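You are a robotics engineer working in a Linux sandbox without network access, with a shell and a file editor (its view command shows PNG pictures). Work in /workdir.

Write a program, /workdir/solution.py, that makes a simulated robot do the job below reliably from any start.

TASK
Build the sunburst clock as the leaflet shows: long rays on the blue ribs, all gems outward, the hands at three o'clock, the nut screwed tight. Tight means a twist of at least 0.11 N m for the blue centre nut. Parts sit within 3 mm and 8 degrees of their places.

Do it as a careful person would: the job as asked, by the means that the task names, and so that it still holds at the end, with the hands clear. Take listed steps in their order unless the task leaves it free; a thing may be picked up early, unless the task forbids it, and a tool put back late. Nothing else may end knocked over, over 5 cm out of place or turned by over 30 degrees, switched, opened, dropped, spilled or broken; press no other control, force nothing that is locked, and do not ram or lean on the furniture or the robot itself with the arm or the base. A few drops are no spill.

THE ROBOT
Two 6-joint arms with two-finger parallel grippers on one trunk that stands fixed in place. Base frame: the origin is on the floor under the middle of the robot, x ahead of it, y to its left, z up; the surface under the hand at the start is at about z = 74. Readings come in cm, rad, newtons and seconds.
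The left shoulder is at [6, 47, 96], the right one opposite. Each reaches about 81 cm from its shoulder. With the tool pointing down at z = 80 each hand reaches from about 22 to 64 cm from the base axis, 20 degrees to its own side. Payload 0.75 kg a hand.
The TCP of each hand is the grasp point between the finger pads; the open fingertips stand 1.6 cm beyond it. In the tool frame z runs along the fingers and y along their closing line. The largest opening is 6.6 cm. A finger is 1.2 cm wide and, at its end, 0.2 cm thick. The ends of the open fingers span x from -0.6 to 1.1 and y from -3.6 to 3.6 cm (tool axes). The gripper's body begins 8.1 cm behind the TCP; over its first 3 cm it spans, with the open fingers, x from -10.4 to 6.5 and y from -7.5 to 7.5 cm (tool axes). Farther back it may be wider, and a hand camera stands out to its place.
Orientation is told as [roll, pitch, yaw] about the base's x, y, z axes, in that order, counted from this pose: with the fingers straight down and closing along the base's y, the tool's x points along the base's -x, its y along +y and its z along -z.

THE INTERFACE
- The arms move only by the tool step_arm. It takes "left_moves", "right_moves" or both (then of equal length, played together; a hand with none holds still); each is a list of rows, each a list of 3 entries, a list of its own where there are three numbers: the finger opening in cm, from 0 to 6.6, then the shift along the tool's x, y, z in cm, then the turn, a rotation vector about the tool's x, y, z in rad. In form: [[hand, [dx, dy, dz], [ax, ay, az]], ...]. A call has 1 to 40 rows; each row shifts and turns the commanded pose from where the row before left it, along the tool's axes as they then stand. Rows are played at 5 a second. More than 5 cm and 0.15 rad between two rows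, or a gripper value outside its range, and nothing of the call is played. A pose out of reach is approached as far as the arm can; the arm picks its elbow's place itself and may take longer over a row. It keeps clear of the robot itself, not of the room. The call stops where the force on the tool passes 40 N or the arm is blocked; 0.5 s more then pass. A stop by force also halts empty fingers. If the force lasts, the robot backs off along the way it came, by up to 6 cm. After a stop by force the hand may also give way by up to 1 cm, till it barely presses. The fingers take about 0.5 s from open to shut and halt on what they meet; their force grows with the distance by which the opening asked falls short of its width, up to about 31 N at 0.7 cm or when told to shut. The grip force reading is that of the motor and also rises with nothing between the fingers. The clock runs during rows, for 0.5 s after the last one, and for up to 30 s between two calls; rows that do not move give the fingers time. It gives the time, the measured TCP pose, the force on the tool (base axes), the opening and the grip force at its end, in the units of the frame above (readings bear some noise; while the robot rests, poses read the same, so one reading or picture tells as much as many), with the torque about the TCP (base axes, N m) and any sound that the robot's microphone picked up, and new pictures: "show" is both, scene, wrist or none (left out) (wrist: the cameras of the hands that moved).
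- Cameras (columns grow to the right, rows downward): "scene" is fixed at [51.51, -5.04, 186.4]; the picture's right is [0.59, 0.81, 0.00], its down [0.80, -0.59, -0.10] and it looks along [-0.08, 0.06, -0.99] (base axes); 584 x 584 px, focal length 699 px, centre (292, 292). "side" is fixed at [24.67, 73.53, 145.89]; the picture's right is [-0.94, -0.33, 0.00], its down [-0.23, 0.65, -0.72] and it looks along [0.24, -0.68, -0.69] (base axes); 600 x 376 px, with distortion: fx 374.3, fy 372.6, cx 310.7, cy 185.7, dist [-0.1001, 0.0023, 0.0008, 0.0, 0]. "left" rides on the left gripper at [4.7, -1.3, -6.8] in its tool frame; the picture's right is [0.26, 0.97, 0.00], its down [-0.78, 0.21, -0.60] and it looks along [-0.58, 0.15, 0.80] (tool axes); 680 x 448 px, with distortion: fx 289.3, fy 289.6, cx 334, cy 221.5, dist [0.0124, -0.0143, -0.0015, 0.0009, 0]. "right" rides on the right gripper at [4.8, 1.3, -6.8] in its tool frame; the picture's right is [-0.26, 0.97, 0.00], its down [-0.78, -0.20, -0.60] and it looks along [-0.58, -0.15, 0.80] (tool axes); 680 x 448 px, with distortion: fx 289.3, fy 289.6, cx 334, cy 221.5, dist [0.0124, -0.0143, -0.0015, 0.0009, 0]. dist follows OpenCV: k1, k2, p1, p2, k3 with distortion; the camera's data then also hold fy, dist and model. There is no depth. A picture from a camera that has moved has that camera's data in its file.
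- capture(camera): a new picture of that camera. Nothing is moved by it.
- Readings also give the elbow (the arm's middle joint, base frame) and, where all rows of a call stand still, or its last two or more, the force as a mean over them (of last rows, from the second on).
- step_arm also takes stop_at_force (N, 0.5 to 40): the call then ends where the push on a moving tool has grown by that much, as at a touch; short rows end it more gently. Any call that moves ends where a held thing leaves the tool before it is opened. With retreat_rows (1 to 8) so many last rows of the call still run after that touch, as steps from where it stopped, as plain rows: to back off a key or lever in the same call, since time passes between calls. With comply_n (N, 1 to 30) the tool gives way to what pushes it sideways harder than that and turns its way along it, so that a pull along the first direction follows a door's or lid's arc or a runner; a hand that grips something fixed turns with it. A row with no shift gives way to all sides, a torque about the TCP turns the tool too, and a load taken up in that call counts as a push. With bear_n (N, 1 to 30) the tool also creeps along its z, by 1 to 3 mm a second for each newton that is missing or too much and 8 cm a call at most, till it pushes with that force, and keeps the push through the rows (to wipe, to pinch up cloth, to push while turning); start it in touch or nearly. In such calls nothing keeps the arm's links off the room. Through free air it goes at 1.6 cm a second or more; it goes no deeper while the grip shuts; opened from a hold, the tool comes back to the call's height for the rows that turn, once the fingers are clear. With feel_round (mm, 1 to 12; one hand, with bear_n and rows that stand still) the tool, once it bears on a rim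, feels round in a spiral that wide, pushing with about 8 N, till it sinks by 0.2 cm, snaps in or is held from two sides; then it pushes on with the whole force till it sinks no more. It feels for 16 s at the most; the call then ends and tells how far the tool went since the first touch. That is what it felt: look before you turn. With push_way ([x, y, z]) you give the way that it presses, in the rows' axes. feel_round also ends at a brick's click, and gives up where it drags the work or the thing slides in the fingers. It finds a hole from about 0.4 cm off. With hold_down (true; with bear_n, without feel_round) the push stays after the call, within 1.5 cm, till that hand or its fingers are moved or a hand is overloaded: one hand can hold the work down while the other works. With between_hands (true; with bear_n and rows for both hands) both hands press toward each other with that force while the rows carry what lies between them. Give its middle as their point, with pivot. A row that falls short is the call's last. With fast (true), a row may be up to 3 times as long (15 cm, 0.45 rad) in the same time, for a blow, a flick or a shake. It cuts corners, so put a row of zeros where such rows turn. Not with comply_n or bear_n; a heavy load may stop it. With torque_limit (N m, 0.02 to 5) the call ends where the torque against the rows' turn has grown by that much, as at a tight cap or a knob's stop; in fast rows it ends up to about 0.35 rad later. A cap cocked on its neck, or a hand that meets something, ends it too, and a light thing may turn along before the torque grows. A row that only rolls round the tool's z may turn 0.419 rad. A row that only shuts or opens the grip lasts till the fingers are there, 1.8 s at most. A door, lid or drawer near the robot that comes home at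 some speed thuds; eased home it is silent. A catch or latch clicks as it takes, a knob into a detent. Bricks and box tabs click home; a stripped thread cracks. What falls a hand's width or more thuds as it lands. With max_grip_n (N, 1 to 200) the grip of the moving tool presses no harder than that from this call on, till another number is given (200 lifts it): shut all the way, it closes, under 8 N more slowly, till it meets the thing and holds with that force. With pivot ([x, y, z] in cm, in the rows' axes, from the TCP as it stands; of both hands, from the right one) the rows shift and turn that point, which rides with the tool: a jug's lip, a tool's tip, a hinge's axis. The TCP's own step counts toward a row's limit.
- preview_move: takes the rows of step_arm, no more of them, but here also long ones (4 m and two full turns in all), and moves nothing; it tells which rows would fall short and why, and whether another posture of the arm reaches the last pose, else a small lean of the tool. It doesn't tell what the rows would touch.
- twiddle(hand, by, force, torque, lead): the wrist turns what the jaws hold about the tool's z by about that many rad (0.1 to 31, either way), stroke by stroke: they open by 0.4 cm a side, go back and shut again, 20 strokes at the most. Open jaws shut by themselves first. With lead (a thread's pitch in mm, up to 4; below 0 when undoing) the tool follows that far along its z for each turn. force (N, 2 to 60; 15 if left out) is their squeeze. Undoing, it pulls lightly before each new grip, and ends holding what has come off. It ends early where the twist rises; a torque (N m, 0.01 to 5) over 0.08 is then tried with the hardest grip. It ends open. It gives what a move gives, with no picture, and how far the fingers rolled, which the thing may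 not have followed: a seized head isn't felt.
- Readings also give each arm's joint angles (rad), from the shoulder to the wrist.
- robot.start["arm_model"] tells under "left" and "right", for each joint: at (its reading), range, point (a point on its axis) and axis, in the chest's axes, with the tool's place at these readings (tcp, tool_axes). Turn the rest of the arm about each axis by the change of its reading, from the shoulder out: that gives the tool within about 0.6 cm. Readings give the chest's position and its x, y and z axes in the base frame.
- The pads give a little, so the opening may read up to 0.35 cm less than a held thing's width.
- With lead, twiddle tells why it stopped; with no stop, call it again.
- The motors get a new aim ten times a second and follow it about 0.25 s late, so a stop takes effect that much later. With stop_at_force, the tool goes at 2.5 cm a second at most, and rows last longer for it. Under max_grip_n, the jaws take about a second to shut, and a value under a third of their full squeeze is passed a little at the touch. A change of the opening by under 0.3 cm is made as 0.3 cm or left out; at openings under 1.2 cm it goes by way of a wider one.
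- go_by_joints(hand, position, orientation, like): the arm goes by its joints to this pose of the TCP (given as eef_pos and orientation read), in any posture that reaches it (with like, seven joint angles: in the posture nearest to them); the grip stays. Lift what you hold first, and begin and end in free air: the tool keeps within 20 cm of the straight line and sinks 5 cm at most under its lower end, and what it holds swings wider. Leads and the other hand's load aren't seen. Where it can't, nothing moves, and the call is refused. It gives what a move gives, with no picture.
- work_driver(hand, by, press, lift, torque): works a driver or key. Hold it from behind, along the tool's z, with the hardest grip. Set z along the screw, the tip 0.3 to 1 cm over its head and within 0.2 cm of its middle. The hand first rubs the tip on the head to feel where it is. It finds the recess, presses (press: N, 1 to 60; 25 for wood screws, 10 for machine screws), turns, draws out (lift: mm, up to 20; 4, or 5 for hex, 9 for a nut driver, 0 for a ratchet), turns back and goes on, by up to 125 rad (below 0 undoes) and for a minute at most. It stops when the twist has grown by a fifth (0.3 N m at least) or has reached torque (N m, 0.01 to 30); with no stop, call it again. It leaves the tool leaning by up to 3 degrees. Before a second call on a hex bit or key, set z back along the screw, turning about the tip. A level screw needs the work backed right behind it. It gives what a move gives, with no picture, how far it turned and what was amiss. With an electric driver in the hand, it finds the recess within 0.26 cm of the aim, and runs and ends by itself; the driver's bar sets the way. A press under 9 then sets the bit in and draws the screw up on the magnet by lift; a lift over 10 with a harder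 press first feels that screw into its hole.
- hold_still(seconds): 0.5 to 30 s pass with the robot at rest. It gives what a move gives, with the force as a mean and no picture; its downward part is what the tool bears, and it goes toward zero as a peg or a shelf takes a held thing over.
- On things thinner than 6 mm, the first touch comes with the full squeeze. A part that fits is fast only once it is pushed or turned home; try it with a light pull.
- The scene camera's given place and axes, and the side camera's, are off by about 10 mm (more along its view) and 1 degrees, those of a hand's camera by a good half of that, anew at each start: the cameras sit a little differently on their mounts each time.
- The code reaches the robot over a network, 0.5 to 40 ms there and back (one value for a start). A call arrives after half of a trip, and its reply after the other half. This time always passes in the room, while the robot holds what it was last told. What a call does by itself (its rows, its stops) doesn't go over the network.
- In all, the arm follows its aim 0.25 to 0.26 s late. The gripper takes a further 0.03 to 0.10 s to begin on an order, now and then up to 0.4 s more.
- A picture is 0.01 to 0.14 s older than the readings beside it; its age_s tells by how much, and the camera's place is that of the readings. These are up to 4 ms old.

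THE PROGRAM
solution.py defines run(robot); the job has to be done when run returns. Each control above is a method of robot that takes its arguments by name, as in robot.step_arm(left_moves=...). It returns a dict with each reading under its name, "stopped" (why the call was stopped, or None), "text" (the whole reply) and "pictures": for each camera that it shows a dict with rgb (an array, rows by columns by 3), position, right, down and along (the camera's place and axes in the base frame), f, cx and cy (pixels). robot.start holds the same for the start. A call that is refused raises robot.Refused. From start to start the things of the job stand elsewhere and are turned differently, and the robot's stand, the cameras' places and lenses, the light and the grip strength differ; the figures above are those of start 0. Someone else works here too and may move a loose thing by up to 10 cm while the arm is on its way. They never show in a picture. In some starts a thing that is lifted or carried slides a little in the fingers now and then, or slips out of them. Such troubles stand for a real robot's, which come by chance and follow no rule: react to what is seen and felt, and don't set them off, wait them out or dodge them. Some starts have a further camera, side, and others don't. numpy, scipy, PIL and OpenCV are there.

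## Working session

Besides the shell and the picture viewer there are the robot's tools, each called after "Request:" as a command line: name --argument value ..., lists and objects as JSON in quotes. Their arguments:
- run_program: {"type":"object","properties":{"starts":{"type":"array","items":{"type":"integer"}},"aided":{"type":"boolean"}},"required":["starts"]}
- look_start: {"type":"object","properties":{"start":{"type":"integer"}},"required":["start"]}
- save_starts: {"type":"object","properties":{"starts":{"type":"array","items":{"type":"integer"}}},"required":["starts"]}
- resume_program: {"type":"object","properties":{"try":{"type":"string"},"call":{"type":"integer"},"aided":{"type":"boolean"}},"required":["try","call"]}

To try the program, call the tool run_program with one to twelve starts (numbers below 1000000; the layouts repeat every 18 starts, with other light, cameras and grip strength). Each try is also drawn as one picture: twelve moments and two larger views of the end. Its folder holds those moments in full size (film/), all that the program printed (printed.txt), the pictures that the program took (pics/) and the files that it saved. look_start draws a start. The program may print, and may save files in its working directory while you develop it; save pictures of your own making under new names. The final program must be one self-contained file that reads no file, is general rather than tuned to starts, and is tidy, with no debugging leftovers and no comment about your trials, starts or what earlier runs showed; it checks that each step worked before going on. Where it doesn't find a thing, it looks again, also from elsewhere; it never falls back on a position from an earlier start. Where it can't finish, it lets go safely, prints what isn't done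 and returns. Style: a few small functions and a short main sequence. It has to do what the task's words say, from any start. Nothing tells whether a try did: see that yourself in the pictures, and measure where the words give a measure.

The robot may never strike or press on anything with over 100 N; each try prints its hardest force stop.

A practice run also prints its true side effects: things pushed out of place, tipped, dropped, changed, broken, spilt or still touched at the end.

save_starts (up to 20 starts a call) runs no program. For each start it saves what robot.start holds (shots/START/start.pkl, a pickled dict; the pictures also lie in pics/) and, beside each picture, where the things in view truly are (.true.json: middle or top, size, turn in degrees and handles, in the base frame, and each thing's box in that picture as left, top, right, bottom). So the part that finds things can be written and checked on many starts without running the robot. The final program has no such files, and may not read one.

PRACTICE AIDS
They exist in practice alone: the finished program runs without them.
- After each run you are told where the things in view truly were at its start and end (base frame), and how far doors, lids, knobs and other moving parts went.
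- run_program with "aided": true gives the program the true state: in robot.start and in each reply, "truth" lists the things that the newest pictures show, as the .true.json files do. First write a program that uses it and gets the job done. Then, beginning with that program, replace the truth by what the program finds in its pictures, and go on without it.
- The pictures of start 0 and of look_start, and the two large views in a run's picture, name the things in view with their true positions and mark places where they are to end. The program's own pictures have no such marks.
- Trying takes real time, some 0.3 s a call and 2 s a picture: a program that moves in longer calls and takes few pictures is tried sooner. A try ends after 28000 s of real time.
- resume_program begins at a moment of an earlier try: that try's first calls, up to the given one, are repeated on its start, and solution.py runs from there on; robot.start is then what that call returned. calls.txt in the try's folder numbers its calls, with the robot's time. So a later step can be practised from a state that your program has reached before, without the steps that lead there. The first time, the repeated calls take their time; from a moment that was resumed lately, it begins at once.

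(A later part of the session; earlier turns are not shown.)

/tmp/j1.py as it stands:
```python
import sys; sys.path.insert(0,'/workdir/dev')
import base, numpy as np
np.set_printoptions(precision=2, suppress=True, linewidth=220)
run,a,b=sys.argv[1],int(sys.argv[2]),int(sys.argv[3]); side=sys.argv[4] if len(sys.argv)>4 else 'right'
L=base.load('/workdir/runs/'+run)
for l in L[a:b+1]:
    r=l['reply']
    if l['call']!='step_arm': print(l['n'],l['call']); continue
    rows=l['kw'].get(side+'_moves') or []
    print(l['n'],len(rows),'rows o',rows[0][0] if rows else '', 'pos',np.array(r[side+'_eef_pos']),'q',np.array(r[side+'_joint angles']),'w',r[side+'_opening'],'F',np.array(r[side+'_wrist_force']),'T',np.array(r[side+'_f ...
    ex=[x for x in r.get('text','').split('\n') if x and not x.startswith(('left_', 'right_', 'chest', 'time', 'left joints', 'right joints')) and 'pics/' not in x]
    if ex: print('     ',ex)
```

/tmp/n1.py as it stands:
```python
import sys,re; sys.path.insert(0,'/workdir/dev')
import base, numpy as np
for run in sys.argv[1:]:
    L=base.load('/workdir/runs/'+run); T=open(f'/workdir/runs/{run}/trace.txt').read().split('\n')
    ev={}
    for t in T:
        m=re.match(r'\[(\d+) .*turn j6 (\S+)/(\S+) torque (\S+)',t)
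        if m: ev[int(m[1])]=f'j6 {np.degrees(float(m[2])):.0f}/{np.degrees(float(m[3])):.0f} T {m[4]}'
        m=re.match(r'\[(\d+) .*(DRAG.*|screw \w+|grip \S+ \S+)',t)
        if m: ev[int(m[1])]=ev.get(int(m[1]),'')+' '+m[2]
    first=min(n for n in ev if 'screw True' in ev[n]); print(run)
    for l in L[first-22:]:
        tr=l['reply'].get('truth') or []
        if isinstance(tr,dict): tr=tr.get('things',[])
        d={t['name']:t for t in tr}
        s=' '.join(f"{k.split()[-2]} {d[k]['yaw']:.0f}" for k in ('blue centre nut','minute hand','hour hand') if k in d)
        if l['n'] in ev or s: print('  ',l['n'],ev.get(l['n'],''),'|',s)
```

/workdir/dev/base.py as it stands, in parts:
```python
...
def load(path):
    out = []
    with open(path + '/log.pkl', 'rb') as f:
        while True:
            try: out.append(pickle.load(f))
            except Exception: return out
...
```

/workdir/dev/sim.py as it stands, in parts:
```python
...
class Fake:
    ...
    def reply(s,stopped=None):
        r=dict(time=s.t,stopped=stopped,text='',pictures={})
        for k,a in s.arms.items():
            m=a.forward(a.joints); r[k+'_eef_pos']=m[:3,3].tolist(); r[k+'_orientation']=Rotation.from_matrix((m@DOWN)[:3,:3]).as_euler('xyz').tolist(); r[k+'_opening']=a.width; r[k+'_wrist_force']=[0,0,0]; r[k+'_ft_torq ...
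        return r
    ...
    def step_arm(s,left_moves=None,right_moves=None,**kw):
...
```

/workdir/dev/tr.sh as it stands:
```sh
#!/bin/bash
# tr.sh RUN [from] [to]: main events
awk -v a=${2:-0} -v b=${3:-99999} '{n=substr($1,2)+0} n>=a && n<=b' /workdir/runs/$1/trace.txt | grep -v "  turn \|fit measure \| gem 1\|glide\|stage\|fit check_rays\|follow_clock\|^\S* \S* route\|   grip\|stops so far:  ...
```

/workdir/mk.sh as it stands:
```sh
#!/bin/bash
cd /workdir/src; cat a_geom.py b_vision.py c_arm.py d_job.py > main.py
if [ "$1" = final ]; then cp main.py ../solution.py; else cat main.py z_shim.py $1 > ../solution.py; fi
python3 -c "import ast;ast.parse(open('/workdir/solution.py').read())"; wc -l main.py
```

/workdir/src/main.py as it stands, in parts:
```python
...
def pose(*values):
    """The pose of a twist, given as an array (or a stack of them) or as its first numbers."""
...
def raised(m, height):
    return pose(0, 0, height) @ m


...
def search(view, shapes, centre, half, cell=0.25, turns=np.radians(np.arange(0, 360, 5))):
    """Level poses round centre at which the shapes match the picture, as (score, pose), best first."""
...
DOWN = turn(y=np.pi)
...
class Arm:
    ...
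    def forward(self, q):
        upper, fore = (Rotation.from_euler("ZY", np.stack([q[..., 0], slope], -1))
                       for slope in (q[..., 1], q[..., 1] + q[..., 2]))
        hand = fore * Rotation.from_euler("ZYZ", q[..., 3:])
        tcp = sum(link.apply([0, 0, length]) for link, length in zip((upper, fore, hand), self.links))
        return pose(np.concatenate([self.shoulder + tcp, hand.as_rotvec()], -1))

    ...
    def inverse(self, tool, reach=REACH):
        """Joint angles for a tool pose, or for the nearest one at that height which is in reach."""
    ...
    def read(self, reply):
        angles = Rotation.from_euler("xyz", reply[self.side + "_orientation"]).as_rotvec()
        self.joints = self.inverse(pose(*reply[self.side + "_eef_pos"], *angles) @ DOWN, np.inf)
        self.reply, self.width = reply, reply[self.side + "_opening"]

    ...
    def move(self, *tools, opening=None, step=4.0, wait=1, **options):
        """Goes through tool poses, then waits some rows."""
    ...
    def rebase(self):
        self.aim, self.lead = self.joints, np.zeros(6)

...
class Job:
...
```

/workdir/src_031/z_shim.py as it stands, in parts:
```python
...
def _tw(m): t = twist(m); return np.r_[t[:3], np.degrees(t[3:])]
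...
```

```bash
cd /workdir; python3 /tmp/j1.py 031_start20 690 760;  dev/tr.sh 031_start20 690 760 | cut -c1-200 | grep -v measure_built
```

```text
690 capture
691 23 rows o 6.6 pos [ 47.44 -10.2   91.62] q [ 0.73  0.44  0.    1.51 -0.01  0.7  -2.39] w 6.59 F [ 6.8  6.  -1.1] T [-0.08  0.17  0.01]
692 capture
693 12 rows o 3.55 pos [48.27 -5.79 86.31] q [ 0.77  0.98  0.    0.63 -0.    1.48 -2.6 ] w 3.59 F [0.9 1.  2.5] T [-0.12  0.11  0.03]
694 capture
695 3 rows o 3.55 pos [48.39 -6.23 84.05] q [ 0.77  1.    0.    0.67  0.    1.45 -2.65] w 3.59 F [3.2 3.  2.8] T [-0.14  0.11  0.02]
696 2 rows o 3.55 pos [48.44 -6.16 83.66] q [ 0.77  1.01  0.    0.67  0.    1.44 -2.65] w 3.59 F [-7.8 -7.7  0.8] T [-0.09  0.05 -0.01]
697 3 rows o 0 pos [48.48 -6.05 83.66] q [ 0.77  1.02  0.    0.64  0.    1.45 -2.65] w 2.34 F [-9.6 -8.8  0.2] T [ 0.29 -0.1  -0.02]
698 40 rows o 0 pos [48.49 -7.   83.46] q [ 0.76  1.02  0.    0.65 -0.01  1.48 -0.2 ] w 0.0 F [-2.3 -1.6 -0.8] T [ 0.03 -0.1   0.02]
      ['stopped in row 19 (right hand): the held thing left the tool; the commanded pose is now the measured one']
699 3 rows o 1.0 pos [48.63 -7.1  83.4 ] q [ 0.76  1.02  0.    0.65 -0.01  1.48 -0.2 ] w 1.01 F [5.8 5.1 3. ] T [-0.06  0.19  0.03]
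700 4 rows o 1.0 pos [48.89 -6.82 88.67] q [ 0.76  1.    0.    0.52 -0.01  1.61 -0.2 ] w 1.01 F [-1.8 -1.   0. ] T [0.03 0.07 0.  ]
701 25 rows o 1.0 pos [ 19.81 -68.12 103.7 ] q [-1.02 -0.35  0.    2.01  0.03  1.48 -1.01] w 1.01 F [-1.2  3.8 -2.3] T [ 0.08  0.15 -0.02]
702 capture
703 39 rows o 3.55 pos [48.33 -6.36 86.18] q [ 0.77  0.97  0.    0.66 -0.    1.48 -2.65] w 3.59 F [-8.4 -9.6  0.8] T [-0.09  0.1   0.01]
704 capture
705 3 rows o 4.59 pos [48.36 -6.32 86.16] q [ 0.77  0.98  0.    0.65 -0.    1.48 -2.65] w 4.6 F [-9.4 -9.  -0.1] T [-0.05  0.05  0.  ]
706 4 rows o 4.59 pos [48.29 -6.32 90.51] q [ 0.77  0.95  0.    0.56 -0.    1.59 -2.65] w 4.6 F [-0.8 -1.  -2.4] T [ 0.14 -0.07 -0.01]
707 35 rows o 4.59 pos [ 19.76 -67.98 103.67] q [-1.01 -0.35  0.    2.01  0.03  1.49 -1.02] w 4.6 F [-1.8  3.9 -1.3] T [0.07 0.09 0.04]
708 capture
709 28 rows o 6.6 pos [46.09 -5.33 90.68] q [ 0.81  0.77  0.    0.91 -0.01  1.32  0.11] w 6.59 F [1.  1.3 2.8] T [-0.08  0.13  0.  ]
710 capture
711 28 rows o 3.55 pos [48.28 -6.32 85.24] q [ 0.77  0.98  0.    0.67  0.    1.46 -2.65] w 3.59 F [13.5 13.  -1.6] T [-0.12  0.09  0.  ]
712 capture
713 4 rows o 3.55 pos [49.29 -5.36 85.27] q [ 0.77  1.08  0.    0.47  0.    1.55 -2.63] w 3.59 F [-10.   -9.2  -0.4] T [ 0.12 -0.13  0.02]
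714 3 rows o 3.55 pos [49.06 -5.53 83.3 ] q [ 0.77  1.09  0.    0.52  0.    1.5  -2.62] w 3.59 F [6.1 6.1 0.8] T [-0.11  0.1   0.02]
715 3 rows o 0 pos [48.9  -5.45 83.31] q [ 0.77  1.09  0.    0.52  0.    1.51 -2.62] w 2.19 F [-8.7 -7.8 -0.1] T [ 0.19 -0.13 -0.02]
716 3 rows o 0 pos [49.02 -5.35 83.25] q [ 0.77  1.1   0.    0.51  0.    1.51 -2.39] w 2.3 F [8.8 7.8 6.4] T [-0.15  0.19  0.22]
717 3 rows o 0 pos [49.17 -5.34 83.27] q [ 0.77  1.11  0.    0.48  0.    1.52 -2.11] w 2.3 F [-3.8 -4.8  1.3] T [-0.06  0.09  0.11]
718 3 rows o 0 pos [49.23 -5.43 83.25] q [ 0.76  1.1   0.    0.5   0.    1.51 -1.87] w 2.15 F [-10.2 -10.3   0.6] T [-0.01 -0.12  0.24]
719 3 rows o 0 pos [49.43 -5.52 83.22] q [ 0.76  1.11  0.    0.48  0.    1.52 -1.61] w 2.22 F [ 1.5 -0.1  5. ] T [ 0.08 -0.14  0.24]
720 3 rows o 3.55 pos [49.17 -5.19 83.31] q [ 0.77  1.11  0.    0.48  0.    1.52 -1.58] w 3.53 F [-9.  -8.6 -0.3] T [ 0.07 -0.08 -0.01]
721 16 rows o 3.55 pos [49.24 -5.39 86.22] q [ 0.77  1.09  0.    0.43 -0.    1.59 -2.63] w 3.53 F [1.7 1.1 1.5] T [-0.1   0.11 -0.01]
722 capture
723 3 rows o 3.55 pos [48.84 -5.68 82.76] q [ 0.77  1.1   0.    0.52  0.    1.51 -2.61] w 3.53 F [13.1 13.  -3.2] T [-0.06  0.15  0.  ]
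724 3 rows o 3.55 pos [49.27 -5.18 84.99] q [ 0.77  1.07  0.    0.5   0.    1.52 -2.61] w 3.53 F [ 2.   1.3 -4.2] T [ 0.17 -0.08  0.02]
725 3 rows o 0 pos [49.32 -5.08 85.41] q [ 0.77  1.06  0.    0.51 -0.    1.51 -2.61] w 0.0 F [12.9 12.3  0.4] T [-0.09  0.1  -0.01]
726 3 rows o 0 pos [49.4  -5.13 85.33] q [ 0.77  1.04  0.    0.55 -0.01  1.48 -2.34] w 0.0 F [ 5.7  6.7 -1.3] T [0.02 0.02 0.  ]
727 4 rows o 0 pos [49.39 -5.2  85.3 ] q [ 0.77  1.04  0.    0.55 -0.02  1.48 -2.08] w 0.0 F [-4.1 -4.8  1.8] T [0.07 0.03 0.01]
728 3 rows o 0 pos [49.46 -5.21 85.28] q [ 0.78  1.06  0.    0.53 -0.02  1.5  -1.81] w 0.0 F [-10.  -10.1   2.8] T [ 0.14 -0.06  0.01]
729 3 rows o 0 pos [49.45 -5.25 85.28] q [ 0.78  1.07  0.    0.49 -0.03  1.52 -1.56] w 0.0 F [ 0.4 -0.6  9.4] T [-0.03  0.13  0.06]
730 3 rows o 0 pos [49.34 -5.31 85.27] q [ 0.78  1.07  0.    0.49 -0.03  1.53 -1.29] w 0.0 F [-8.2 -7.8  1.6] T [ 0.2  -0.09  0.01]
731 3 rows o 0 pos [49.3  -5.36 85.25] q [ 0.78  1.09  0.    0.47 -0.03  1.55 -1.03] w 0.0 F [4.4 5.2 6.7] T [-0.12  0.15  0.  ]
732 3 rows o 0 pos [49.2  -5.46 85.29] q [ 0.78  1.08  0.    0.47 -0.03  1.55 -0.77] w 0.0 F [-5.6 -4.3  2.5] T [ 0.06 -0.16 -0.02]
733 3 rows o 0 pos [49.17 -5.51 85.27] q [ 0.77  1.09  0.    0.47 -0.03  1.56 -0.52] w 0.0 F [7.4 8.2 9.7] T [-0.14  0.12  0.02]
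734 3 rows o 0 pos [49.12 -5.56 85.29] q [ 0.77  1.1   0.    0.44 -0.02  1.58 -0.25] w 0.0 F [-2.7 -2.3  2.5] T [ 0.05 -0.02  0.03]
735 3 rows o 0 pos [49.06 -5.59 85.23] q [ 0.77  1.09  0.    0.46 -0.01  1.57  0.  ] w 0.0 F [0.3 0.3 7.9] T [ 0.05 -0.11  0.02]
736 3 rows o 0 pos [48.97 -5.63 85.26] q [ 0.77  1.1   0.    0.45 -0.    1.59  0.27] w 0.0 F [7.4 7.2 7.8] T [-0.1   0.17  0.04]
737 3 rows o 0 pos [48.97 -5.6  85.26] q [0.76 1.09 0.   0.45 0.01 1.58 0.53] w 0.0 F [5.7 5.2 7.7] T [-0.1   0.15  0.02]
738 3 rows o 0 pos [48.92 -5.59 85.27] q [0.76 1.09 0.   0.45 0.01 1.58 0.79] w 0.0 F [-4.4 -5.1  2.9] T [ 0.03 -0.15  0.05]
739 3 rows o 0 pos [48.8  -5.57 85.37] q [0.76 1.08 0.   0.47 0.02 1.57 1.05] w 0.0 F [-5.3 -4.9  0.7] T [-0.09  0.04  0.05]
740 4 rows o 0 pos [48.86 -5.5  85.3 ] q [0.76 1.07 0.   0.5  0.02 1.55 1.31] w 0.0 F [12.7 11.8  0.6] T [-0.2   0.06  0.07]
741 3 rows o 0 pos [48.79 -5.45 85.52] q [0.76 1.06 0.   0.52 0.03 1.53 1.57] w 0.0 F [-3.1 -2.2 -2. ] T [ 0.04 -0.12 -0.01]
742 3 rows o 0 pos [48.85 -5.37 85.29] q [0.76 1.04 0.   0.55 0.03 1.5  1.83] w 0.0 F [ 6.8  6.5 -0.1] T [ 0.04 -0.09  0.01]
743 3 rows o 0 pos [48.87 -5.35 85.29] q [0.76 1.03 0.   0.57 0.03 1.49 2.1 ] w 0.0 F [ 5.2  3.1 -0.5] T [ 0.02 -0.12  0.02]
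744 3 rows o 3.55 pos [48.84 -5.37 85.33] q [0.76 1.03 0.   0.57 0.03 1.49 2.1 ] w 3.59 F [ 1.8  1.2 -1.6] T [ 0.03 -0.16  0.02]
745 40 rows o 3.55 pos [48.97 -5.7  85.06] q [ 0.77  1.07  0.    0.5  -0.    1.55 -2.6 ] w 3.59 F [ 9.1  9.1 -0.8] T [-0.06  0.15 -0.03]
746 1 rows o 3.55 pos [48.97 -5.7  85.06] q [ 0.77  1.07  0.    0.5  -0.    1.55 -2.6 ] w 3.59 F [10.5  8.3 -1. ] T [-0.06  0.13 -0.03]
747 capture
748 2 rows o 3.55 pos [49.23 -5.42 84.81] q [ 0.77  1.09  0.    0.47 -0.    1.54 -2.62] w 3.59 F [4.9 4.1 0.4] T [-0.09  0.04 -0.01]
749 4 rows o 3.55 pos [49.1  -5.42 84.  ] q [ 0.77  1.07  0.    0.53  0.    1.5  -2.62] w 3.59 F [13.5 12.3 -2.1] T [-0.19  0.08  0.03]
750 3 rows o 0 pos [49.07 -5.38 83.99] q [ 0.77  1.07  0.    0.54  0.    1.49 -2.62] w 2.24 F [11.5 10.6  0.9] T [-0.2   0.09  0.04]
751 3 rows o 0 pos [49.21 -5.31 84.16] q [ 0.77  1.07  0.    0.54 -0.01  1.49 -2.37] w 2.32 F [13.9 11.8 -1.9] T [0.04 0.18 0.22]
752 5 rows o 0 pos [49.59 -5.51 84.04] q [ 0.76  1.08  0.    0.52 -0.01  1.5  -2.09] w 2.19 F [5.2 3.2 3.6] T [-0.12 -0.05  0.1 ]
753 3 rows o 0 pos [49.94 -5.88 83.97] q [ 0.76  1.09  0.    0.51 -0.01  1.5  -1.83] w 1.79 F [-2.8 -7.4  0.6] T [ 0.1  -0.21  0.06]
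754 3 rows o 0 pos [50.08 -6.16 83.98] q [ 0.75  1.1   0.    0.48 -0.02  1.52 -1.57] w 1.33 F [ 3.  -0.8  5.6] T [ 0.06 -0.07  0.11]
755 3 rows o 0 pos [50.32 -6.38 84.55] q [ 0.75  1.1   0.    0.47 -0.02  1.54 -1.3 ] w 0.0 F [-10.6  -8.8  -0.3] T [ 0.09 -0.15  0.  ]
      ['stopped in row 3 (right hand): the held thing left the tool; the commanded pose is now the measured one']
756 3 rows o 1.0 pos [50.28 -6.39 84.2 ] q [ 0.75  1.1   0.    0.47 -0.02  1.54 -1.3 ] w 1.01 F [6.1 5.3 1.1] T [-0.15  0.03 -0.02]
757 4 rows o 1.0 pos [49.89 -6.79 88.28] q [ 0.75  1.04  0.    0.45 -0.02  1.61 -1.31] w 1.01 F [-1.  -0.8 -4.1] T [ 0.11 -0.12 -0.01]
758 25 rows o 1.0 pos [ 20.34 -67.91 104.27] q [-0.98 -0.35  0.    1.98  0.02  1.5  -0.99] w 1.01 F [-2.1  3.9 -2.3] T [ 0.11  0.08 -0.03]
759 capture
760 29 rows o 3.55 pos [48.96 -5.97 85.69] q [ 0.69  0.98  0.    0.69  0.21  1.42 -1.4 ] w 3.59 F [-9.  -7.4  0. ] T [-0.06  0.17  0.  ]
[692 1353s] DRAG 6.0
[694 1357s]       fit turn_nut nut 1 sup 0.87/0.87 sc 65 at [48.19 -6.53 81.27] moved [-0.02 -0.01 -0.41 -0.03  0.07 -1.18]
[698 1366s] !! step_arm stopped in row 19 (right hand): the held thing left the tool; the commanded pose is now the measured one ['stopped in row 19 (
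[698 1366s]    rebase [  -0.64    0.33    0.09    2.82    0.18 -173.02]
[698 1366s] MISHAP stopped in row 19 (right hand): the held thing left the tool; the commanded pose is now the measured one
[702 1374s] parts 16 built 
[704 1383s]       fit turn_nut nut 1 sup 0.16/0.16 sc -6 at [48.19 -6.29 81.53] moved [-0.01  0.23 -0.15 -0.23  0.16 -8.61]
[704 1383s] MISHAP the nut has come off the post
[708 1393s] parts 15 built nut(50.5,-6.1,25)
[708 1393s] NEXT nut
[710 1399s]    located nut [49.05 -5.71 80.96  1.2   0.73 14.54] tilt 1
[710 1399s] BUILT nut 16 2.5
[712 1406s]       fit turn_nut nut 1 sup 0.84/0.84 sc 64 at [48.92 -5.83 81.3 ] moved [ 0.01 -0.01 -0.38  0.16  0.35 10.4 ]
[719 1415s]    screw True 19 torque 0.24 nut [ 0.22 -0.15 -0.46] w 2.22 tilt 0
[722 1420s]       fit turn_nut nut 1 sup 0.83/0.83 sc 69 at [48.88 -5.81 81.26] moved [-0.01 -0.02 -0.43 -0.21  0.07  7.71]
[743 1445s]    screw False 19 torque 0.02 nut [-0.32  0.06  1.6 ] w 0.0 tilt 2
[747 1456s]       fit turn_nut nut 1 sup 0.85/0.85 sc 79 at [48.86 -5.86 81.28] moved [-0.02 -0.01 -0.4  -0.33 -0.    9.31]
[755 1466s] !! step_arm stopped in row 3 (right hand): the held thing left the tool; the commanded pose is now the measured one ['stopped in row 3 (ri
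[755 1466s]    rebase [-1.7   0.51  0.65 -0.36 -0.4  -1.3 ]
[755 1466s] MISHAP stopped in row 3 (right hand): the held thing left the tool; the commanded pose is now the measured one
[759 1474s] parts 16 built 
```

```bash
cd /workdir; python3 - <<'E'
import sys; sys.path.insert(0,'/workdir/dev')
import base, numpy as np
np.set_printoptions(precision=3, suppress=True, linewidth=220)
L=base.load('/workdir/runs/031_start28')
for n in (702,703,704,712,713,714,715,716,717):
    for r in L[n]['kw']['right_moves']: print(n,np.r_[r[0],r[1],r[2]])
    print('    ',L[n]['reply']['right_eef_pos'],L[n]['reply']['right_orientation'])
E
dev/tr.sh 031_start28 709 717 | cut -c1-220; grep -n "glide" runs/031_start28/trace.txt | tail -22 | cut -c1-200
```

```text
702 [ 0.    -0.002 -0.018  0.149  0.    -0.005  0.125]
702 [ 0.    -0.004 -0.018  0.149 -0.001 -0.005  0.125]
702 [ 0. -0.  0.  0. -0.  0.  0.]
     [43.75, -6.51, 83.39] [0.011, -0.009, -2.843]
703 [ 0.    -0.023 -0.053 -0.     0.001  0.     0.13 ]
703 [ 0.    -0.03  -0.05  -0.     0.001 -0.     0.13 ]
703 [ 0.  0.  0.  0. -0.  0.  0.]
     [43.77, -6.5, 83.37] [0.01, -0.007, -3.075]
704 [ 0.    -0.03  -0.045 -0.     0.001  0.     0.13 ]
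704 [ 0.    -0.035 -0.04  -0.     0.001 -0.     0.13 ]
704 [ 0.  0. -0.  0. -0. -0.  0.]
     [43.8, -6.49, 83.37] [0.014, -0.006, 2.96]
712 [ 3.55   0.179 -0.691  0.556  0.013  0.009  0.005]
712 [ 3.55  0.   -0.   -0.   -0.    0.   -0.  ]
     [43.81, -7.0, 83.75] [0.019, -0.026, -2.599]
713 [ 3.55   0.25  -0.514 -0.31   0.011  0.024 -0.002]
713 [ 3.55  0.    0.   -0.   -0.   -0.   -0.  ]
     [43.86, -6.43, 83.74] [0.009, -0.006, -2.602]
714 [ 0.  0.  0. -0. -0. -0. -0.]
714 [ 0.  0.  0. -0. -0. -0. -0.]
714 [ 0.  0.  0. -0. -0. -0. -0.]
     [43.86, -6.44, 83.74] [0.009, -0.006, -2.602]
715 [ 0.    -0.103  0.039  0.566 -0.01  -0.015  0.09 ]
715 [ 0.    -0.005  0.006  0.098 -0.008 -0.006  0.089]
715 [ 0.    -0.004  0.006  0.098 -0.009 -0.005  0.089]
715 [ 0.  0.  0.  0. -0.  0. -0.]
     [44.14, -6.38, 83.71] [0.031, -0.005, -2.871]
716 [ 0.     0.008 -0.002 -0.093  0.     0.001  0.131]
716 [ 0.     0.008 -0.003 -0.093  0.001  0.001  0.131]
716 [ 0.  0.  0.  0. -0. -0. -0.]
     [44.45, -6.51, 83.72] [0.033, 0.005, -3.122]
717 [ 0.     0.001 -0.001 -0.059  0.     0.001  0.131]
717 [ 0.     0.001 -0.001 -0.059  0.     0.001  0.131]
717 [ 0. -0.  0.  0.  0.  0.  0.]
     [45.22, -7.03, 84.05] [0.024, 0.021, 2.869]
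[709 1371s] parts 16 built 
[711 1380s]       fit turn_nut nut 1 sup 0.84/0.84 sc 55 at [44.15 -6.5  81.76] moved [ 0.03 -0.04 -0.26  0.15 -0.14  1.11]
[717 1387s] !! step_arm stopped in row 3 (right hand): the held thing left the tool; the commanded pose is now the measured one ['stopped in row 3 (ri
[717 1387s]    rebase [-2.24 -1.07 -0.87  0.63 -0.97 -1.53]
[717 1387s] MISHAP stopped in row 3 (right hand): the held thing left the tool; the commanded pose is now the measured one
1118:[679 1315s]       glide right [44.07 -6.46 84.53] err mm [-0.4  -0.7   0.55] deg [ 0.04 -0.11 -0.14] lag [ 4.17  2.68 12.01] F [0.9, 0.3, 3.1]
1119:[680 1316s]       glide right [44.07 -6.46 83.83] err mm [ 0.13 -0.19  0.06] deg [ 0.04 -0.11 -0.14] lag [ 4.32  2.52 12.06] F [0.6, 0.4, 3.0]
1132:[691 1343s]       glide right [44.04 -6.51 84.53] err mm [-2.76 -0.02 -5.06] deg [-0.13  0.4  -0.  ] lag [-2.76 -0.02 -5.06] F [-5.1, -5.5, 1.2]
1133:[692 1344s]       glide right [44.04 -6.51 83.83] err mm [-0.45 -0.53 -0.06] deg [-0.23  0.13  0.11] lag [-3.18 -0.54 -5.14] F [-0.8, -1.9, 1.2]
1141:[699 1354s]       glide right [44.06 -6.5  84.53] err mm [ 0.22  1.16 -0.94] deg [-0.02  0.13  0.68] lag [-1.46 -0.09 -0.72] F [0.3, 0.2, 2.5]
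1142:[700 1355s]       glide right [44.06 -6.5  83.83] err mm [-0.47  0.18 -0.75] deg [-0.02  0.14 -0.08] lag [-1.92  0.11 -1.47] F [0.3, 0.8, 2.3]
1156:[712 1381s]       glide right [44.05 -6.5  84.53] err mm [ 0.91 -5.3  -5.3 ] deg [-0.92  0.54 -0.12] lag [  2.83 -12.12 -15.7 ] F [-4.4, -5.5, 1.8]
1157:[713 1382s]       glide right [44.05 -6.5  83.83] err mm [1.44 0.4  1.66] deg [ 0.16 -0.15 -0.31] lag [  4.45 -11.46 -14.2 ] F [1.3, 0.8, 0.5]
1168:[738 1432s]       glide right [43.91 -6.39 84.56] err mm [ 1.48 -0.12 -1.2 ] deg [ 0.32 -0.1   0.05] lag [0.45 1.69 5.78] F [0.5, 0.2, 2.1]
1169:[739 1433s]       glide right [43.91 -6.39 83.86] err mm [ 1.29 -1.2  -1.33] deg [-0.28  0.11 -0.53] lag [1.75 0.52 4.44] F [-2.1, -2.5, 3.0]
1177:[746 1443s]       glide right [43.93 -6.38 84.56] err mm [0.25 1.61 2.39] deg [0.13 0.01 0.36] lag [0.6  2.65 6.17] F [0.0, 0.6, 2.4]
1178:[747 1444s]       glide right [43.93 -6.38 83.86] err mm [-0.72 -0.05 -0.41] deg [0.18 0.11 0.35] lag [-0.11  2.61  5.75] F [1.0, 0.7, 2.6]
1191:[758 1466s]       glide right [43.94 -6.42 84.56] err mm [ 1.87 -1.89  0.67] deg [-0.11 -0.17 -0.3 ] lag [ 4.71 -8.98 -5.31] F [0.1, 0.6, 2.9]
1192:[759 1467s]       glide right [43.94 -6.42 83.86] err mm [ 0.11 -0.15 -1.41] deg [ 0.37  0.21 -0.11] lag [ 4.86 -9.09 -6.75] F [0.5, 0.1, 3.6]
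1200:[766 1477s]       glide right [43.97 -6.38 84.56] err mm [ 2.27 -1.12  2.89] deg [ 0.07 -0.09 -0.08] lag [ 6.2  -7.26 -6.58] F [3.3, 2.8, 1.7]
1201:[767 1478s]       glide right [43.97 -6.38 83.86] err mm [-0.8   0.33 -1.41] deg [ 0.17 -0.14 -0.08] lag [ 5.4  -6.92 -8.  ] F [0.4, 0.6, 3.2]
1215:[780 1508s]       glide right [43.97 -6.33 84.56] err mm [ 2.5  -1.29 -0.56] deg [-0.01 -0.02 -0.57] lag [ 4.64 -6.75 -6.  ] F [0.3, 0.7, 2.9]
1216:[781 1508s]       glide right [43.97 -6.33 83.86] err mm [-0.19 -1.65 -1.37] deg [-0.09  0.06  0.04] lag [ 4.52 -8.35 -7.38] F [0.6, 1.6, 2.5]
1229:[793 1537s]       glide right [43.93 -6.35 84.56] err mm [ 2.15 -1.35  0.94] deg [-0.09 -0.13 -0.54] lag [ 3.79 -6.93 -6.04] F [0.2, 1.0, 2.4]
1230:[794 1538s]       glide right [43.93 -6.35 83.86] err mm [ 1.37 -0.32  1.34] deg [-0.19  0.18  0.12] lag [ 5.22 -7.21 -4.72] F [0.8, 0.8, 2.0]
1243:[806 1566s]       glide right [43.97 -6.33 84.56] err mm [ 1.39 -2.09 -2.27] deg [-0.46 -0.12 -0.07] lag [ 4.37 -7.35 -7.62] F [-1.3, -2.9, 2.0]
1244:[807 1567s]       glide right [43.97 -6.33 83.86] err mm [ 0.51 -0.27  1.35] deg [ 0.19 -0.16 -0.13] lag [ 4.88 -7.56 -6.33] F [0.3, 0.9, 3.1]
```

```bash
cd /workdir; for r in runs/03[01]_*; do echo "$r: $(grep -c rebase $r/trace.txt) rebases"; grep rebase $r/trace.txt | head -8; done
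```

```text
runs/030_start58: 0 rebases
runs/030_start59: 0 rebases
runs/030_start65: 0 rebases
runs/030_start70: 0 rebases
runs/030_start80: 0 rebases
runs/030_start85: 2 rebases
[229 491s]    rebase [ 0.5  -0.29  1.41  0.7   0.58  0.11]
[433 954s]    rebase [ 0.01 -0.3   1.03 -0.27 -0.34 -0.5 ]
runs/031_start20: 2 rebases
[698 1366s]    rebase [  -0.64    0.33    0.09    2.82    0.18 -173.02]
[755 1466s]    rebase [-1.7   0.51  0.65 -0.36 -0.4  -1.3 ]
runs/031_start23: 1 rebases
[802 1564s]    rebase [-0.93 -0.22 -1.18  2.45  0.07 -0.58]
runs/031_start24: 2 rebases
[263 592s]    rebase [-1.12 -0.33 -0.99  2.06 -0.05 -0.67]
[330 732s]    rebase [-0.92  0.77 -0.9  -0.92 -1.66 -0.1 ]
runs/031_start27: 0 rebases
runs/031_start28: 7 rebases
[684 1322s]    rebase [ -3.56  -2.46  -0.04  -8.    25.76 -47.45]
[689 1341s]    rebase [-0.41  0.4   1.58 -0.44 -1.64 -0.33]
[705 1361s]    rebase [ 0.02 -0.13  0.02  0.02  0.01  3.1 ]
[708 1371s]    rebase [-0.49 -0.13 -1.69  2.02  0.48  0.2 ]
[717 1387s]    rebase [-2.24 -1.07 -0.87  0.63 -0.97 -1.53]
[751 1449s]    rebase [ 0.03  0.13  0.79 -1.04 -0.1   2.63]
[754 1458s]    rebase [-0.11  0.38 -1.84  2.02 -0.03  0.08]
runs/031_start31: 3 rebases
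[446 985s]    rebase [-0.32 -0.42  1.53  0.29 -0.49  0.37]
[514 1151s]    rebase [-0.52 -0.2  -1.51  2.93  0.54  0.48]
[528 1194s]    rebase [-0.65  0.93 -1.36 -0.82 -1.32 -0.08]
```

```bash
cd /workdir; cat > /tmp/x3.py <<'E'

def _run(robot):
    job = Job(robot); arm = job.arms[1]
    for a in job.arms: a.move(raised(a.aimed, 5), a.home)
    target = pose(44, -8, 90, 0, 0, 0.5) @ DOWN
    def there(tag):
        arm.move(raised(target, 8), target, wait=3); print(tag, 'there', _tw(inv(arm.aimed) @ arm.tool))
        arm.move(raised(target, 8), arm.home, wait=2); print(tag, 'home ', _tw(inv(arm.aimed) @ arm.tool))
    def sync():
        q = arm.inverse(arm.home) - arm.offsets; m = arm.forward(q); t0 = arm.reply['time']
        arm.read(robot.go_by_joints(hand=arm.side, position=m[:3, 3].tolist(), orientation=Rotation.from_matrix((m @ inv(DOWN))[:3, :3]).as_euler('xyz').tolist(), like=np.insert(q, 2, 0).tolist()))
        arm.aim, arm.lead = q, np.zeros(6)
        print('sync', _tw(inv(arm.aimed) @ arm.tool), 'took', arm.reply['time'] - t0, arm.reply['stopped'], arm.reply['text'][:200].replace('\n', ' | '))
    there('plain'); there('plain')
    sync(); there('synced')
    arm.rebase(); there('rebased')
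    sync(); there('synced')
    robot.step_arm(right_moves=[[6.6, [2, 1, -1], [0.05, 0.03, 0.1]]]); 
    sync(); there('synced')
E
./mk.sh /tmp/x3.py
```

```text
1242 main.py
```

Request:
run_program --starts '[28]' --aided true

```text
start 28: the program ran to its end; ended at 80 s after 18 calls; force stops 0; side effects: none; picture: runs/032_start28/film.png
truly, at the start (base frame, cm): long ray middle [47.6, 34.4, 75.8], turned -131.0 degrees; short ray middle [35.1, -42.2, 75.8], turned 86.0 degrees; short ray middle [29.0, -36.9, 75.8], turned 113.0 degrees; long ray middle [53.8, 23.5, 75.8], turned -91.0 degrees; short ray middle [29.8, -31.3, 75.8], turned -116.0 degrees; short ray middle [30.3, -23.1, 75.8], turned -91.0 degrees; long ray middle [53.8, 18.5, 75.8], turned -90.0 degrees; short ray middle [34.6, 36.9, 75.8], turned 110.0 degrees; short ray middle [28.3, 28.9, 75.8], turned 174.0 degrees; long ray middle [44.6, 10.8, 75.8], turned 7.0 degrees; short ray middle [30.8, 20.2, 75.8], turned 101.0 degrees; short ray middle [35.2, 10.7, 75.8], turned 70.0 degrees; clock dial middle [46.9, -32.1, 75.7], turned 3.0 degrees; hour hand middle [50.9, -49.3, 75.4], turned -118.0 degrees; minute hand middle [44.2, -43.5, 75.4], turned -90.0 degrees; blue centre nut middle [43.0, 21.9, 76.1], turned -35.0 degrees
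truly, at the end (base frame, cm): long ray middle [47.6, 34.4, 75.8], turned -131.0 degrees; short ray middle [35.1, -42.2, 75.8], turned 86.0 degrees; short ray middle [29.0, -36.9, 75.8], turned 113.0 degrees; long ray middle [53.8, 23.5, 75.8], turned -91.0 degrees; short ray middle [29.8, -31.3, 75.8], turned -116.0 degrees; short ray middle [30.3, -23.1, 75.8], turned -91.0 degrees; long ray middle [53.8, 18.5, 75.8], turned -90.0 degrees; short ray middle [34.6, 36.9, 75.8], turned 110.0 degrees; short ray middle [28.3, 28.9, 75.8], turned 174.0 degrees; long ray middle [44.6, 10.8, 75.8], turned 7.0 degrees; short ray middle [30.8, 20.2, 75.8], turned 101.0 degrees; short ray middle [35.2, 10.7, 75.8], turned 70.0 degrees; clock dial middle [46.9, -32.1, 75.7], turned 3.0 degrees; hour hand middle [50.9, -49.3, 75.4], turned -118.0 degrees; minute hand middle [44.2, -43.5, 75.4], turned -90.0 degrees; blue centre nut middle [43.0, 21.9, 76.1], turned -35.0 degrees
plain there [-0.05  0.13 -0.53 -0.29 -0.11 -0.34]
plain home  [ 0.11  0.18  0.97 -2.06 -0.29 -0.01]
plain there [ 0.22  0.19 -0.44 -0.52 -0.51 -0.23]
plain home  [ 0.2  -0.28  1.13 -2.01 -0.11 -0.  ]
sync [ 0.13  0.04  0.81 -1.32  0.51  0.12] took 0.6999999999999993 None time: 32.5 | left_eef_pos: [20.05, 67.81, 104.7] | left_orientation: [-0.021, -0.007, 0.004] | left_wrist_force: [-0.6, -0.6, 1.3] | left_ft_torque: [-0.04, 0.05, 0.05] | left_opening: 6.59 | left_grip_force: 0.0
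synced there [ 0.13  0.07  0.77  0.23  0.8  -0.17]
synced home  [ 0.09  0.57  0.54 -0.8   0.52 -0.23]
rebased there [ 0.02 -1.21  0.82  1.09  1.03  0.28]
rebased home  [ 0.26 -0.5  -0.09 -0.    0.17  0.29]
sync [ 0.02 -0.03  0.31 -0.63  0.52 -0.23] took 0.7999999999999972 None time: 55.8 | left_eef_pos: [20.07, 67.83, 104.71] | left_orientation: [-0.021, -0.009, 0.005] | left_wrist_force: [-0.2, -1.4, -0.2] | left_ft_torque: [-0.06, 0.0, 0.02] | left_opening: 6.59 | left_grip_force: 0.
synced there [0.03 0.09 0.65 0.4  0.92 0.05]
synced home  [ 0.1   0.05  0.42 -0.97  0.57  0.18]
sync [ 0.32  0.29  0.45 -0.8   0.8   0.01] took 1.5 None time: 68.5 | left_eef_pos: [20.07, 67.83, 104.71] | left_orientation: [-0.021, -0.009, 0.005] | left_wrist_force: [-0.1, 0.6, 0.4] | left_ft_torque: [-0.04, 0.01, -0.01] | left_opening: 6.59 | left_grip_force: 0.
synced there [ 0.15  0.15  0.68  0.23  0.92 -0.35]
synced home  [ 0.16  0.43  0.66 -0.92  0.57 -0.11]
cpu 0 sim 79.8 calls 19
```

```bash
cd /workdir; cat > /tmp/g1.py <<'E'
import re,glob,numpy as np
np.set_printoptions(precision=1, suppress=True, linewidth=220)
for r in sorted(glob.glob('runs/02[89]_*')+glob.glob('runs/03[01]_*')):
    out={'left':[],'right':[]}; prev=False; reb=False
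    for t in open(r+'/trace.txt'):
        if 'rebase' in t: break
        m=re.search(r'glide (\w+) \[(.*?)\] err mm \[(.*?)\] deg \[(.*?)\] lag \[(.*?)\]',t)
        if m: out[m[1]].append(np.array(m[5].split(),float))
    print(r[5:], *[f"{s} n{len(v)} mean {np.mean(v,0)} sd {np.std(v,0)} zmin {np.min(v,0)[2]:.0f} zmax {np.max(v,0)[2]:.0f} |" for s,v in out.items() if v])
E
python3 /tmp/g1.py
```

```text
028_start40 left n16 mean [ 1.5 -1.6 -0.5] sd [1.5 1.4 2.8] zmin -6 zmax 3 | right n18 mean [ 1.4  0.7 -0.4] sd [1.3 1.3 2.9] zmin -6 zmax 3 |
028_start41 left n12 mean [ 1.6  1.  -0.2] sd [0.8 1.3 3. ] zmin -6 zmax 4 |
028_start44 left n38 mean [1.4 0.1 0.8] sd [1.2 1.8 2.4] zmin -4 zmax 4 | right n22 mean [0.9 2.6 2.4] sd [1.5 1.6 2.1] zmin -2 zmax 5 |
028_start57 left n44 mean [ 2.9 -0.7  0.9] sd [1.2 1.4 3. ] zmin -7 zmax 5 | right n88 mean [-2.4  0.8  4.5] sd [1.7 1.4 3.2] zmin -3 zmax 12 |
028_start67 left n34 mean [2.1 0.3 0.8] sd [1.6 1.4 2.6] zmin -5 zmax 5 | right n72 mean [-0.   3.6  1.8] sd [1.8 1.6 2.1] zmin -4 zmax 6 |
028_start69 left n24 mean [0.3 0.8 1. ] sd [2.  1.9 2.4] zmin -3 zmax 5 | right n60 mean [-0.8  2.7  0.7] sd [2.9 2.3 2.6] zmin -7 zmax 5 |
029_start44 right n4 mean [-1.6  2.5  1.2] sd [1.3 1.5 3.2] zmin -2 zmax 5 |
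029_start62 right n4 mean [-3.2  3.   0.2] sd [1.7 0.4 3. ] zmin -3 zmax 3 |
030_start58 left n30 mean [ 3.7 -1.   2. ] sd [1.8 1.9 2.3] zmin -2 zmax 6 | right n116 mean [-0.9  0.6  0.6] sd [1.8 1.9 3. ] zmin -9 zmax 12 |
030_start59 left n44 mean [ 0.7 -0.   0.2] sd [2.  2.3 1.9] zmin -4 zmax 3 | right n106 mean [1.1 3.2 5.6] sd [1.1 1.5 2.5] zmin -3 zmax 12 |
030_start65 left n94 mean [ 2.1 -0.2  1.4] sd [1.4 1.8 2.7] zmin -6 zmax 8 | right n28 mean [-0.1  2.7  2.4] sd [2.2 1.7 1.8] zmin -0 zmax 8 |
030_start70 left n38 mean [3.9 1.1 0.8] sd [1.2 1.5 3. ] zmin -6 zmax 5 | right n96 mean [-1.   2.   2.7] sd [1.6 1.7 2.6] zmin -7 zmax 8 |
030_start80 left n64 mean [0.5 0.4 2.1] sd [1.6 1.5 1.8] zmin -3 zmax 5 | right n28 mean [-0.5  2.8  1.8] sd [1.  1.5 2.4] zmin -5 zmax 5 |
030_start85 left n24 mean [ 2.5 -1.2  1.8] sd [1.6 1.4 1.5] zmin -2 zmax 4 | right n12 mean [2.2 3.1 3.9] sd [1.9 2.  1.7] zmin 1 zmax 7 |
031_start20 left n34 mean [ 2.  -0.9  2.1] sd [2.2 2.  2.6] zmin -5 zmax 8 | right n82 mean [-1.   2.2  0.8] sd [1.8 2.  2.1] zmin -5 zmax 5 |
031_start23 left n38 mean [ 0.8  1.2 -0.2] sd [1.6 1.4 2.2] zmin -5 zmax 4 | right n108 mean [0.2 0.7 3.3] sd [1.2 1.7 1.9] zmin -4 zmax 8 |
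031_start24 left n16 mean [ 0.5 -0.1  1.5] sd [1.1 1.3 2. ] zmin -3 zmax 4 | right n38 mean [-1.3  2.2  1.7] sd [2.3 1.9 2.3] zmin -2 zmax 6 |
031_start27 left n38 mean [ 1.7 -0.1  0.2] sd [2.  1.6 2.5] zmin -5 zmax 4 | right n72 mean [1.6 1.9 3.6] sd [1.3 1.6 1.9] zmin -3 zmax 7 |
031_start28 left n36 mean [1.6 1.7 1.7] sd [2. 2. 2.] zmin -4 zmax 5 | right n80 mean [0.9 1.3 5.4] sd [2.2 1.8 3.5] zmin -0 zmax 12 |
031_start31 left n54 mean [ 0.9 -0.5  1.3] sd [2.3 1.6 2. ] zmin -3 zmax 6 | right n38 mean [-0.1  0.3  3.7] sd [2.5 1.9 4.1] zmin -3 zmax 15 |
```

```bash
cd /workdir; python3 /tmp/n1.py 031_start31 031_start23 | grep -v "^ *[0-9]* *| *$" | awk '{k=$0; sub(/^ *[0-9]+ /,"",k); if (k!=p) print; p=k}' | cut -c1-110
```

```text
031_start31
   723 j6 -31/-31 T -0.02 | centre 97 minute -92 hour -180
   724 j6 -16/-16 T 0.05 | centre 82 minute -92 hour -180
   725 j6 -1/-1 T 0.02 | centre 67 minute -92 hour -180
   726 j6 14/14 T 0.01 | centre 52 minute -92 hour -180
   727 j6 29/29 T 0.01 | centre 37 minute -91 hour -180
   728 j6 44/44 T -0.02 | centre 22 minute -91 hour -179
   729 j6 59/59 T 0.08 | centre 7 minute -91 hour -179
   730 j6 74/74 T 0.03 | centre -8 minute -92 hour -180
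   731 j6 89/89 T 0.06 | centre -23 minute -92 hour 180
   732 j6 104/104 T 0.09 | centre -38 minute -93 hour 179
   733 j6 118/119 T 0.09 screw False | centre -52 minute -94 hour 179
   734  grip 3.55 3.59 | centre -52 minute -94 hour 178
   735  | centre -52 minute -94 hour 178
   740  grip 0 2.22 | centre -52 minute -94 hour 179
   741 j6 -137/-136 T 0.10 | centre -67 minute -94 hour 178
   742 j6 -122/-121 T 0.14 | centre -81 minute -95 hour 177
   743 j6 -107/-106 T 0.18 | centre -96 minute -96 hour 176
   744 j6 -92/-91 T 0.23 | centre -111 minute -97 hour 176
   745 j6 -77/-76 T 0.30 screw True | centre -125 minute -97 hour 175
   746  grip 3.55 3.51 | centre -126 minute -98 hour 175
   747  | centre -126 minute -98 hour 175
   751  grip 0 2.3 | centre -126 minute -97 hour 175
   752 j6 -137/-136 T 0.22 | centre -128 minute -100 hour 173
   753 j6 -121/-121 T 0.07 | centre -128 minute -100 hour 173
   754 j6 -108/-106 T 0.32 screw True | centre -140 minute -100 hour 172
   755  grip 3.55 3.59 | centre -140 minute -100 hour 172
   756  | centre -140 minute -100 hour 172
   761  DRAG 8.6 | centre -140 minute -100 hour 172
   762  | centre -140 minute -100 hour 172
   766  grip 0 2.3 | centre -140 minute -100 hour 172
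   767 j6 -153/-155 T -0.27 screw False | centre -139 minute -99 hour 173
   768  grip 3.55 3.59 | centre -139 minute -99 hour 173
   769  | centre -139 minute -99 hour 173
   775  DRAG 7.6 | centre -139 minute -99 hour 173
   776  | centre -139 minute -99 hour 173
   780  grip 0 2.3 | centre -139 minute -99 hour 173
   781 j6 -159/-161 T -0.24 screw False | centre -135 minute -96 hour 176
   782  grip 3.55 3.59 | centre -135 minute -96 hour 176
   783  | centre -135 minute -96 hour 176
   789  DRAG 6.7 | centre -135 minute -96 hour 176
   790  | centre -135 minute -96 hour 176
   794  grip 0 2.3 | centre -135 minute -96 hour 176
   795 j6 -166/-168 T -0.28 screw False | centre -129 minute -95 hour 178
   796  grip 3.55 3.51 | centre -129 minute -94 hour 178
   797  | centre -129 minute -94 hour 178
   803  DRAG 5.1 | centre -129 minute -94 hour 178
   804  | centre -129 minute -94 hour 178
   810  grip 6.6 6.59 | centre -129 minute -94 hour 178
   811  | centre -129 minute -94 hour 178
031_start23
   715 j6 2/2 T -0.05 | centre -115 minute -90 hour -180
   716 j6 22/21 T 0.04 | centre -130 minute -90 hour -180
   717 j6 40/40 T 0.01 | centre -145 minute -91 hour 180
   718 j6 56/56 T 0.00 screw False | centre -160 minute -92 hour 179
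   719  grip 3.55 3.54 | centre -160 minute -92 hour 179
   720  | centre -160 minute -92 hour 179
   724  grip 0 2.21 | centre -160 minute -92 hour 179
   725 j6 -37/-36 T 0.12 | centre -174 minute -93 hour 178
   726 j6 -18/-17 T 0.08 | centre 171 minute -93 hour 177
   727 j6 2/2 T 0.08 | centre 156 minute -94 hour 177
   728 j6 21/22 T 0.06 | centre 141 minute -95 hour 176
   729 j6 39/40 T 0.15 | centre 127 minute -96 hour 174
   730 j6 55/56 T 0.23 screw False | centre 112 minute -97 hour 174
   731  grip 3.55 3.51 | centre 112 minute -97 hour 174
   732  | centre 112 minute -97 hour 174
   736  grip 0 2.24 | centre 112 minute -97 hour 174
   737 j6 -37/-34 T 0.32 screw True | centre 104 minute -98 hour 173
   738  grip 3.55 3.56 | centre 104 minute -98 hour 173
   739  | centre 104 minute -98 hour 173
   743  grip 0 2.24 | centre 104 minute -98 hour 173
   744 j6 -36/-34 T 0.26 | centre 102 minute -98 hour 173
   745 j6 -17/-15 T 0.21 | centre 101 minute -99 hour 172
   746 j6 3/4 T 0.13 | centre 101 minute -99 hour 172
   747 j6 22/23 T 0.27 screw True | centre 100 minute -100 hour 171
   748  grip 3.55 3.54 | centre 100 minute -99 hour 171
   749  | centre 100 minute -99 hour 171
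   754  DRAG 8.2 | centre 100 minute -99 hour 171
   755  | centre 100 minute -99 hour 171
   759  grip 0 2.18 | centre 100 minute -99 hour 172
   760 j6 -56/-57 T -0.24 screw False | centre 115 minute -96 hour 175
   761  grip 3.55 3.56 | centre 115 minute -96 hour 175
   762  | centre 115 minute -96 hour 175
   767  DRAG 6.8 | centre 115 minute -96 hour 175
   768  | centre 115 minute -96 hour 175
   772  grip 0 2.31 | centre 115 minute -96 hour 175
   773 j6 -64/-65 T -0.18 screw False | centre 121 minute -95 hour 176
   774  grip 3.55 3.54 | centre 121 minute -95 hour 176
   775  | centre 121 minute -95 hour 176
   780  DRAG 5.4 | centre 121 minute -95 hour 176
   781  | centre 121 minute -95 hour 176
   785  grip 0 2.34 | centre 120 minute -95 hour 176
   786 j6 -68/-69 T -0.19 screw False | centre 127 minute -94 hour 177
   787  grip 3.55 3.54 | centre 127 minute -93 hour 177
   788  | centre 127 minute -93 hour 177
   793  DRAG 4.4 | centre 127 minute -93 hour 177
   794  | centre 127 minute -93 hour 177
   800  grip 6.6 6.6 | centre 127 minute -93 hour 177
   801  | centre 127 minute -93 hour 177
```

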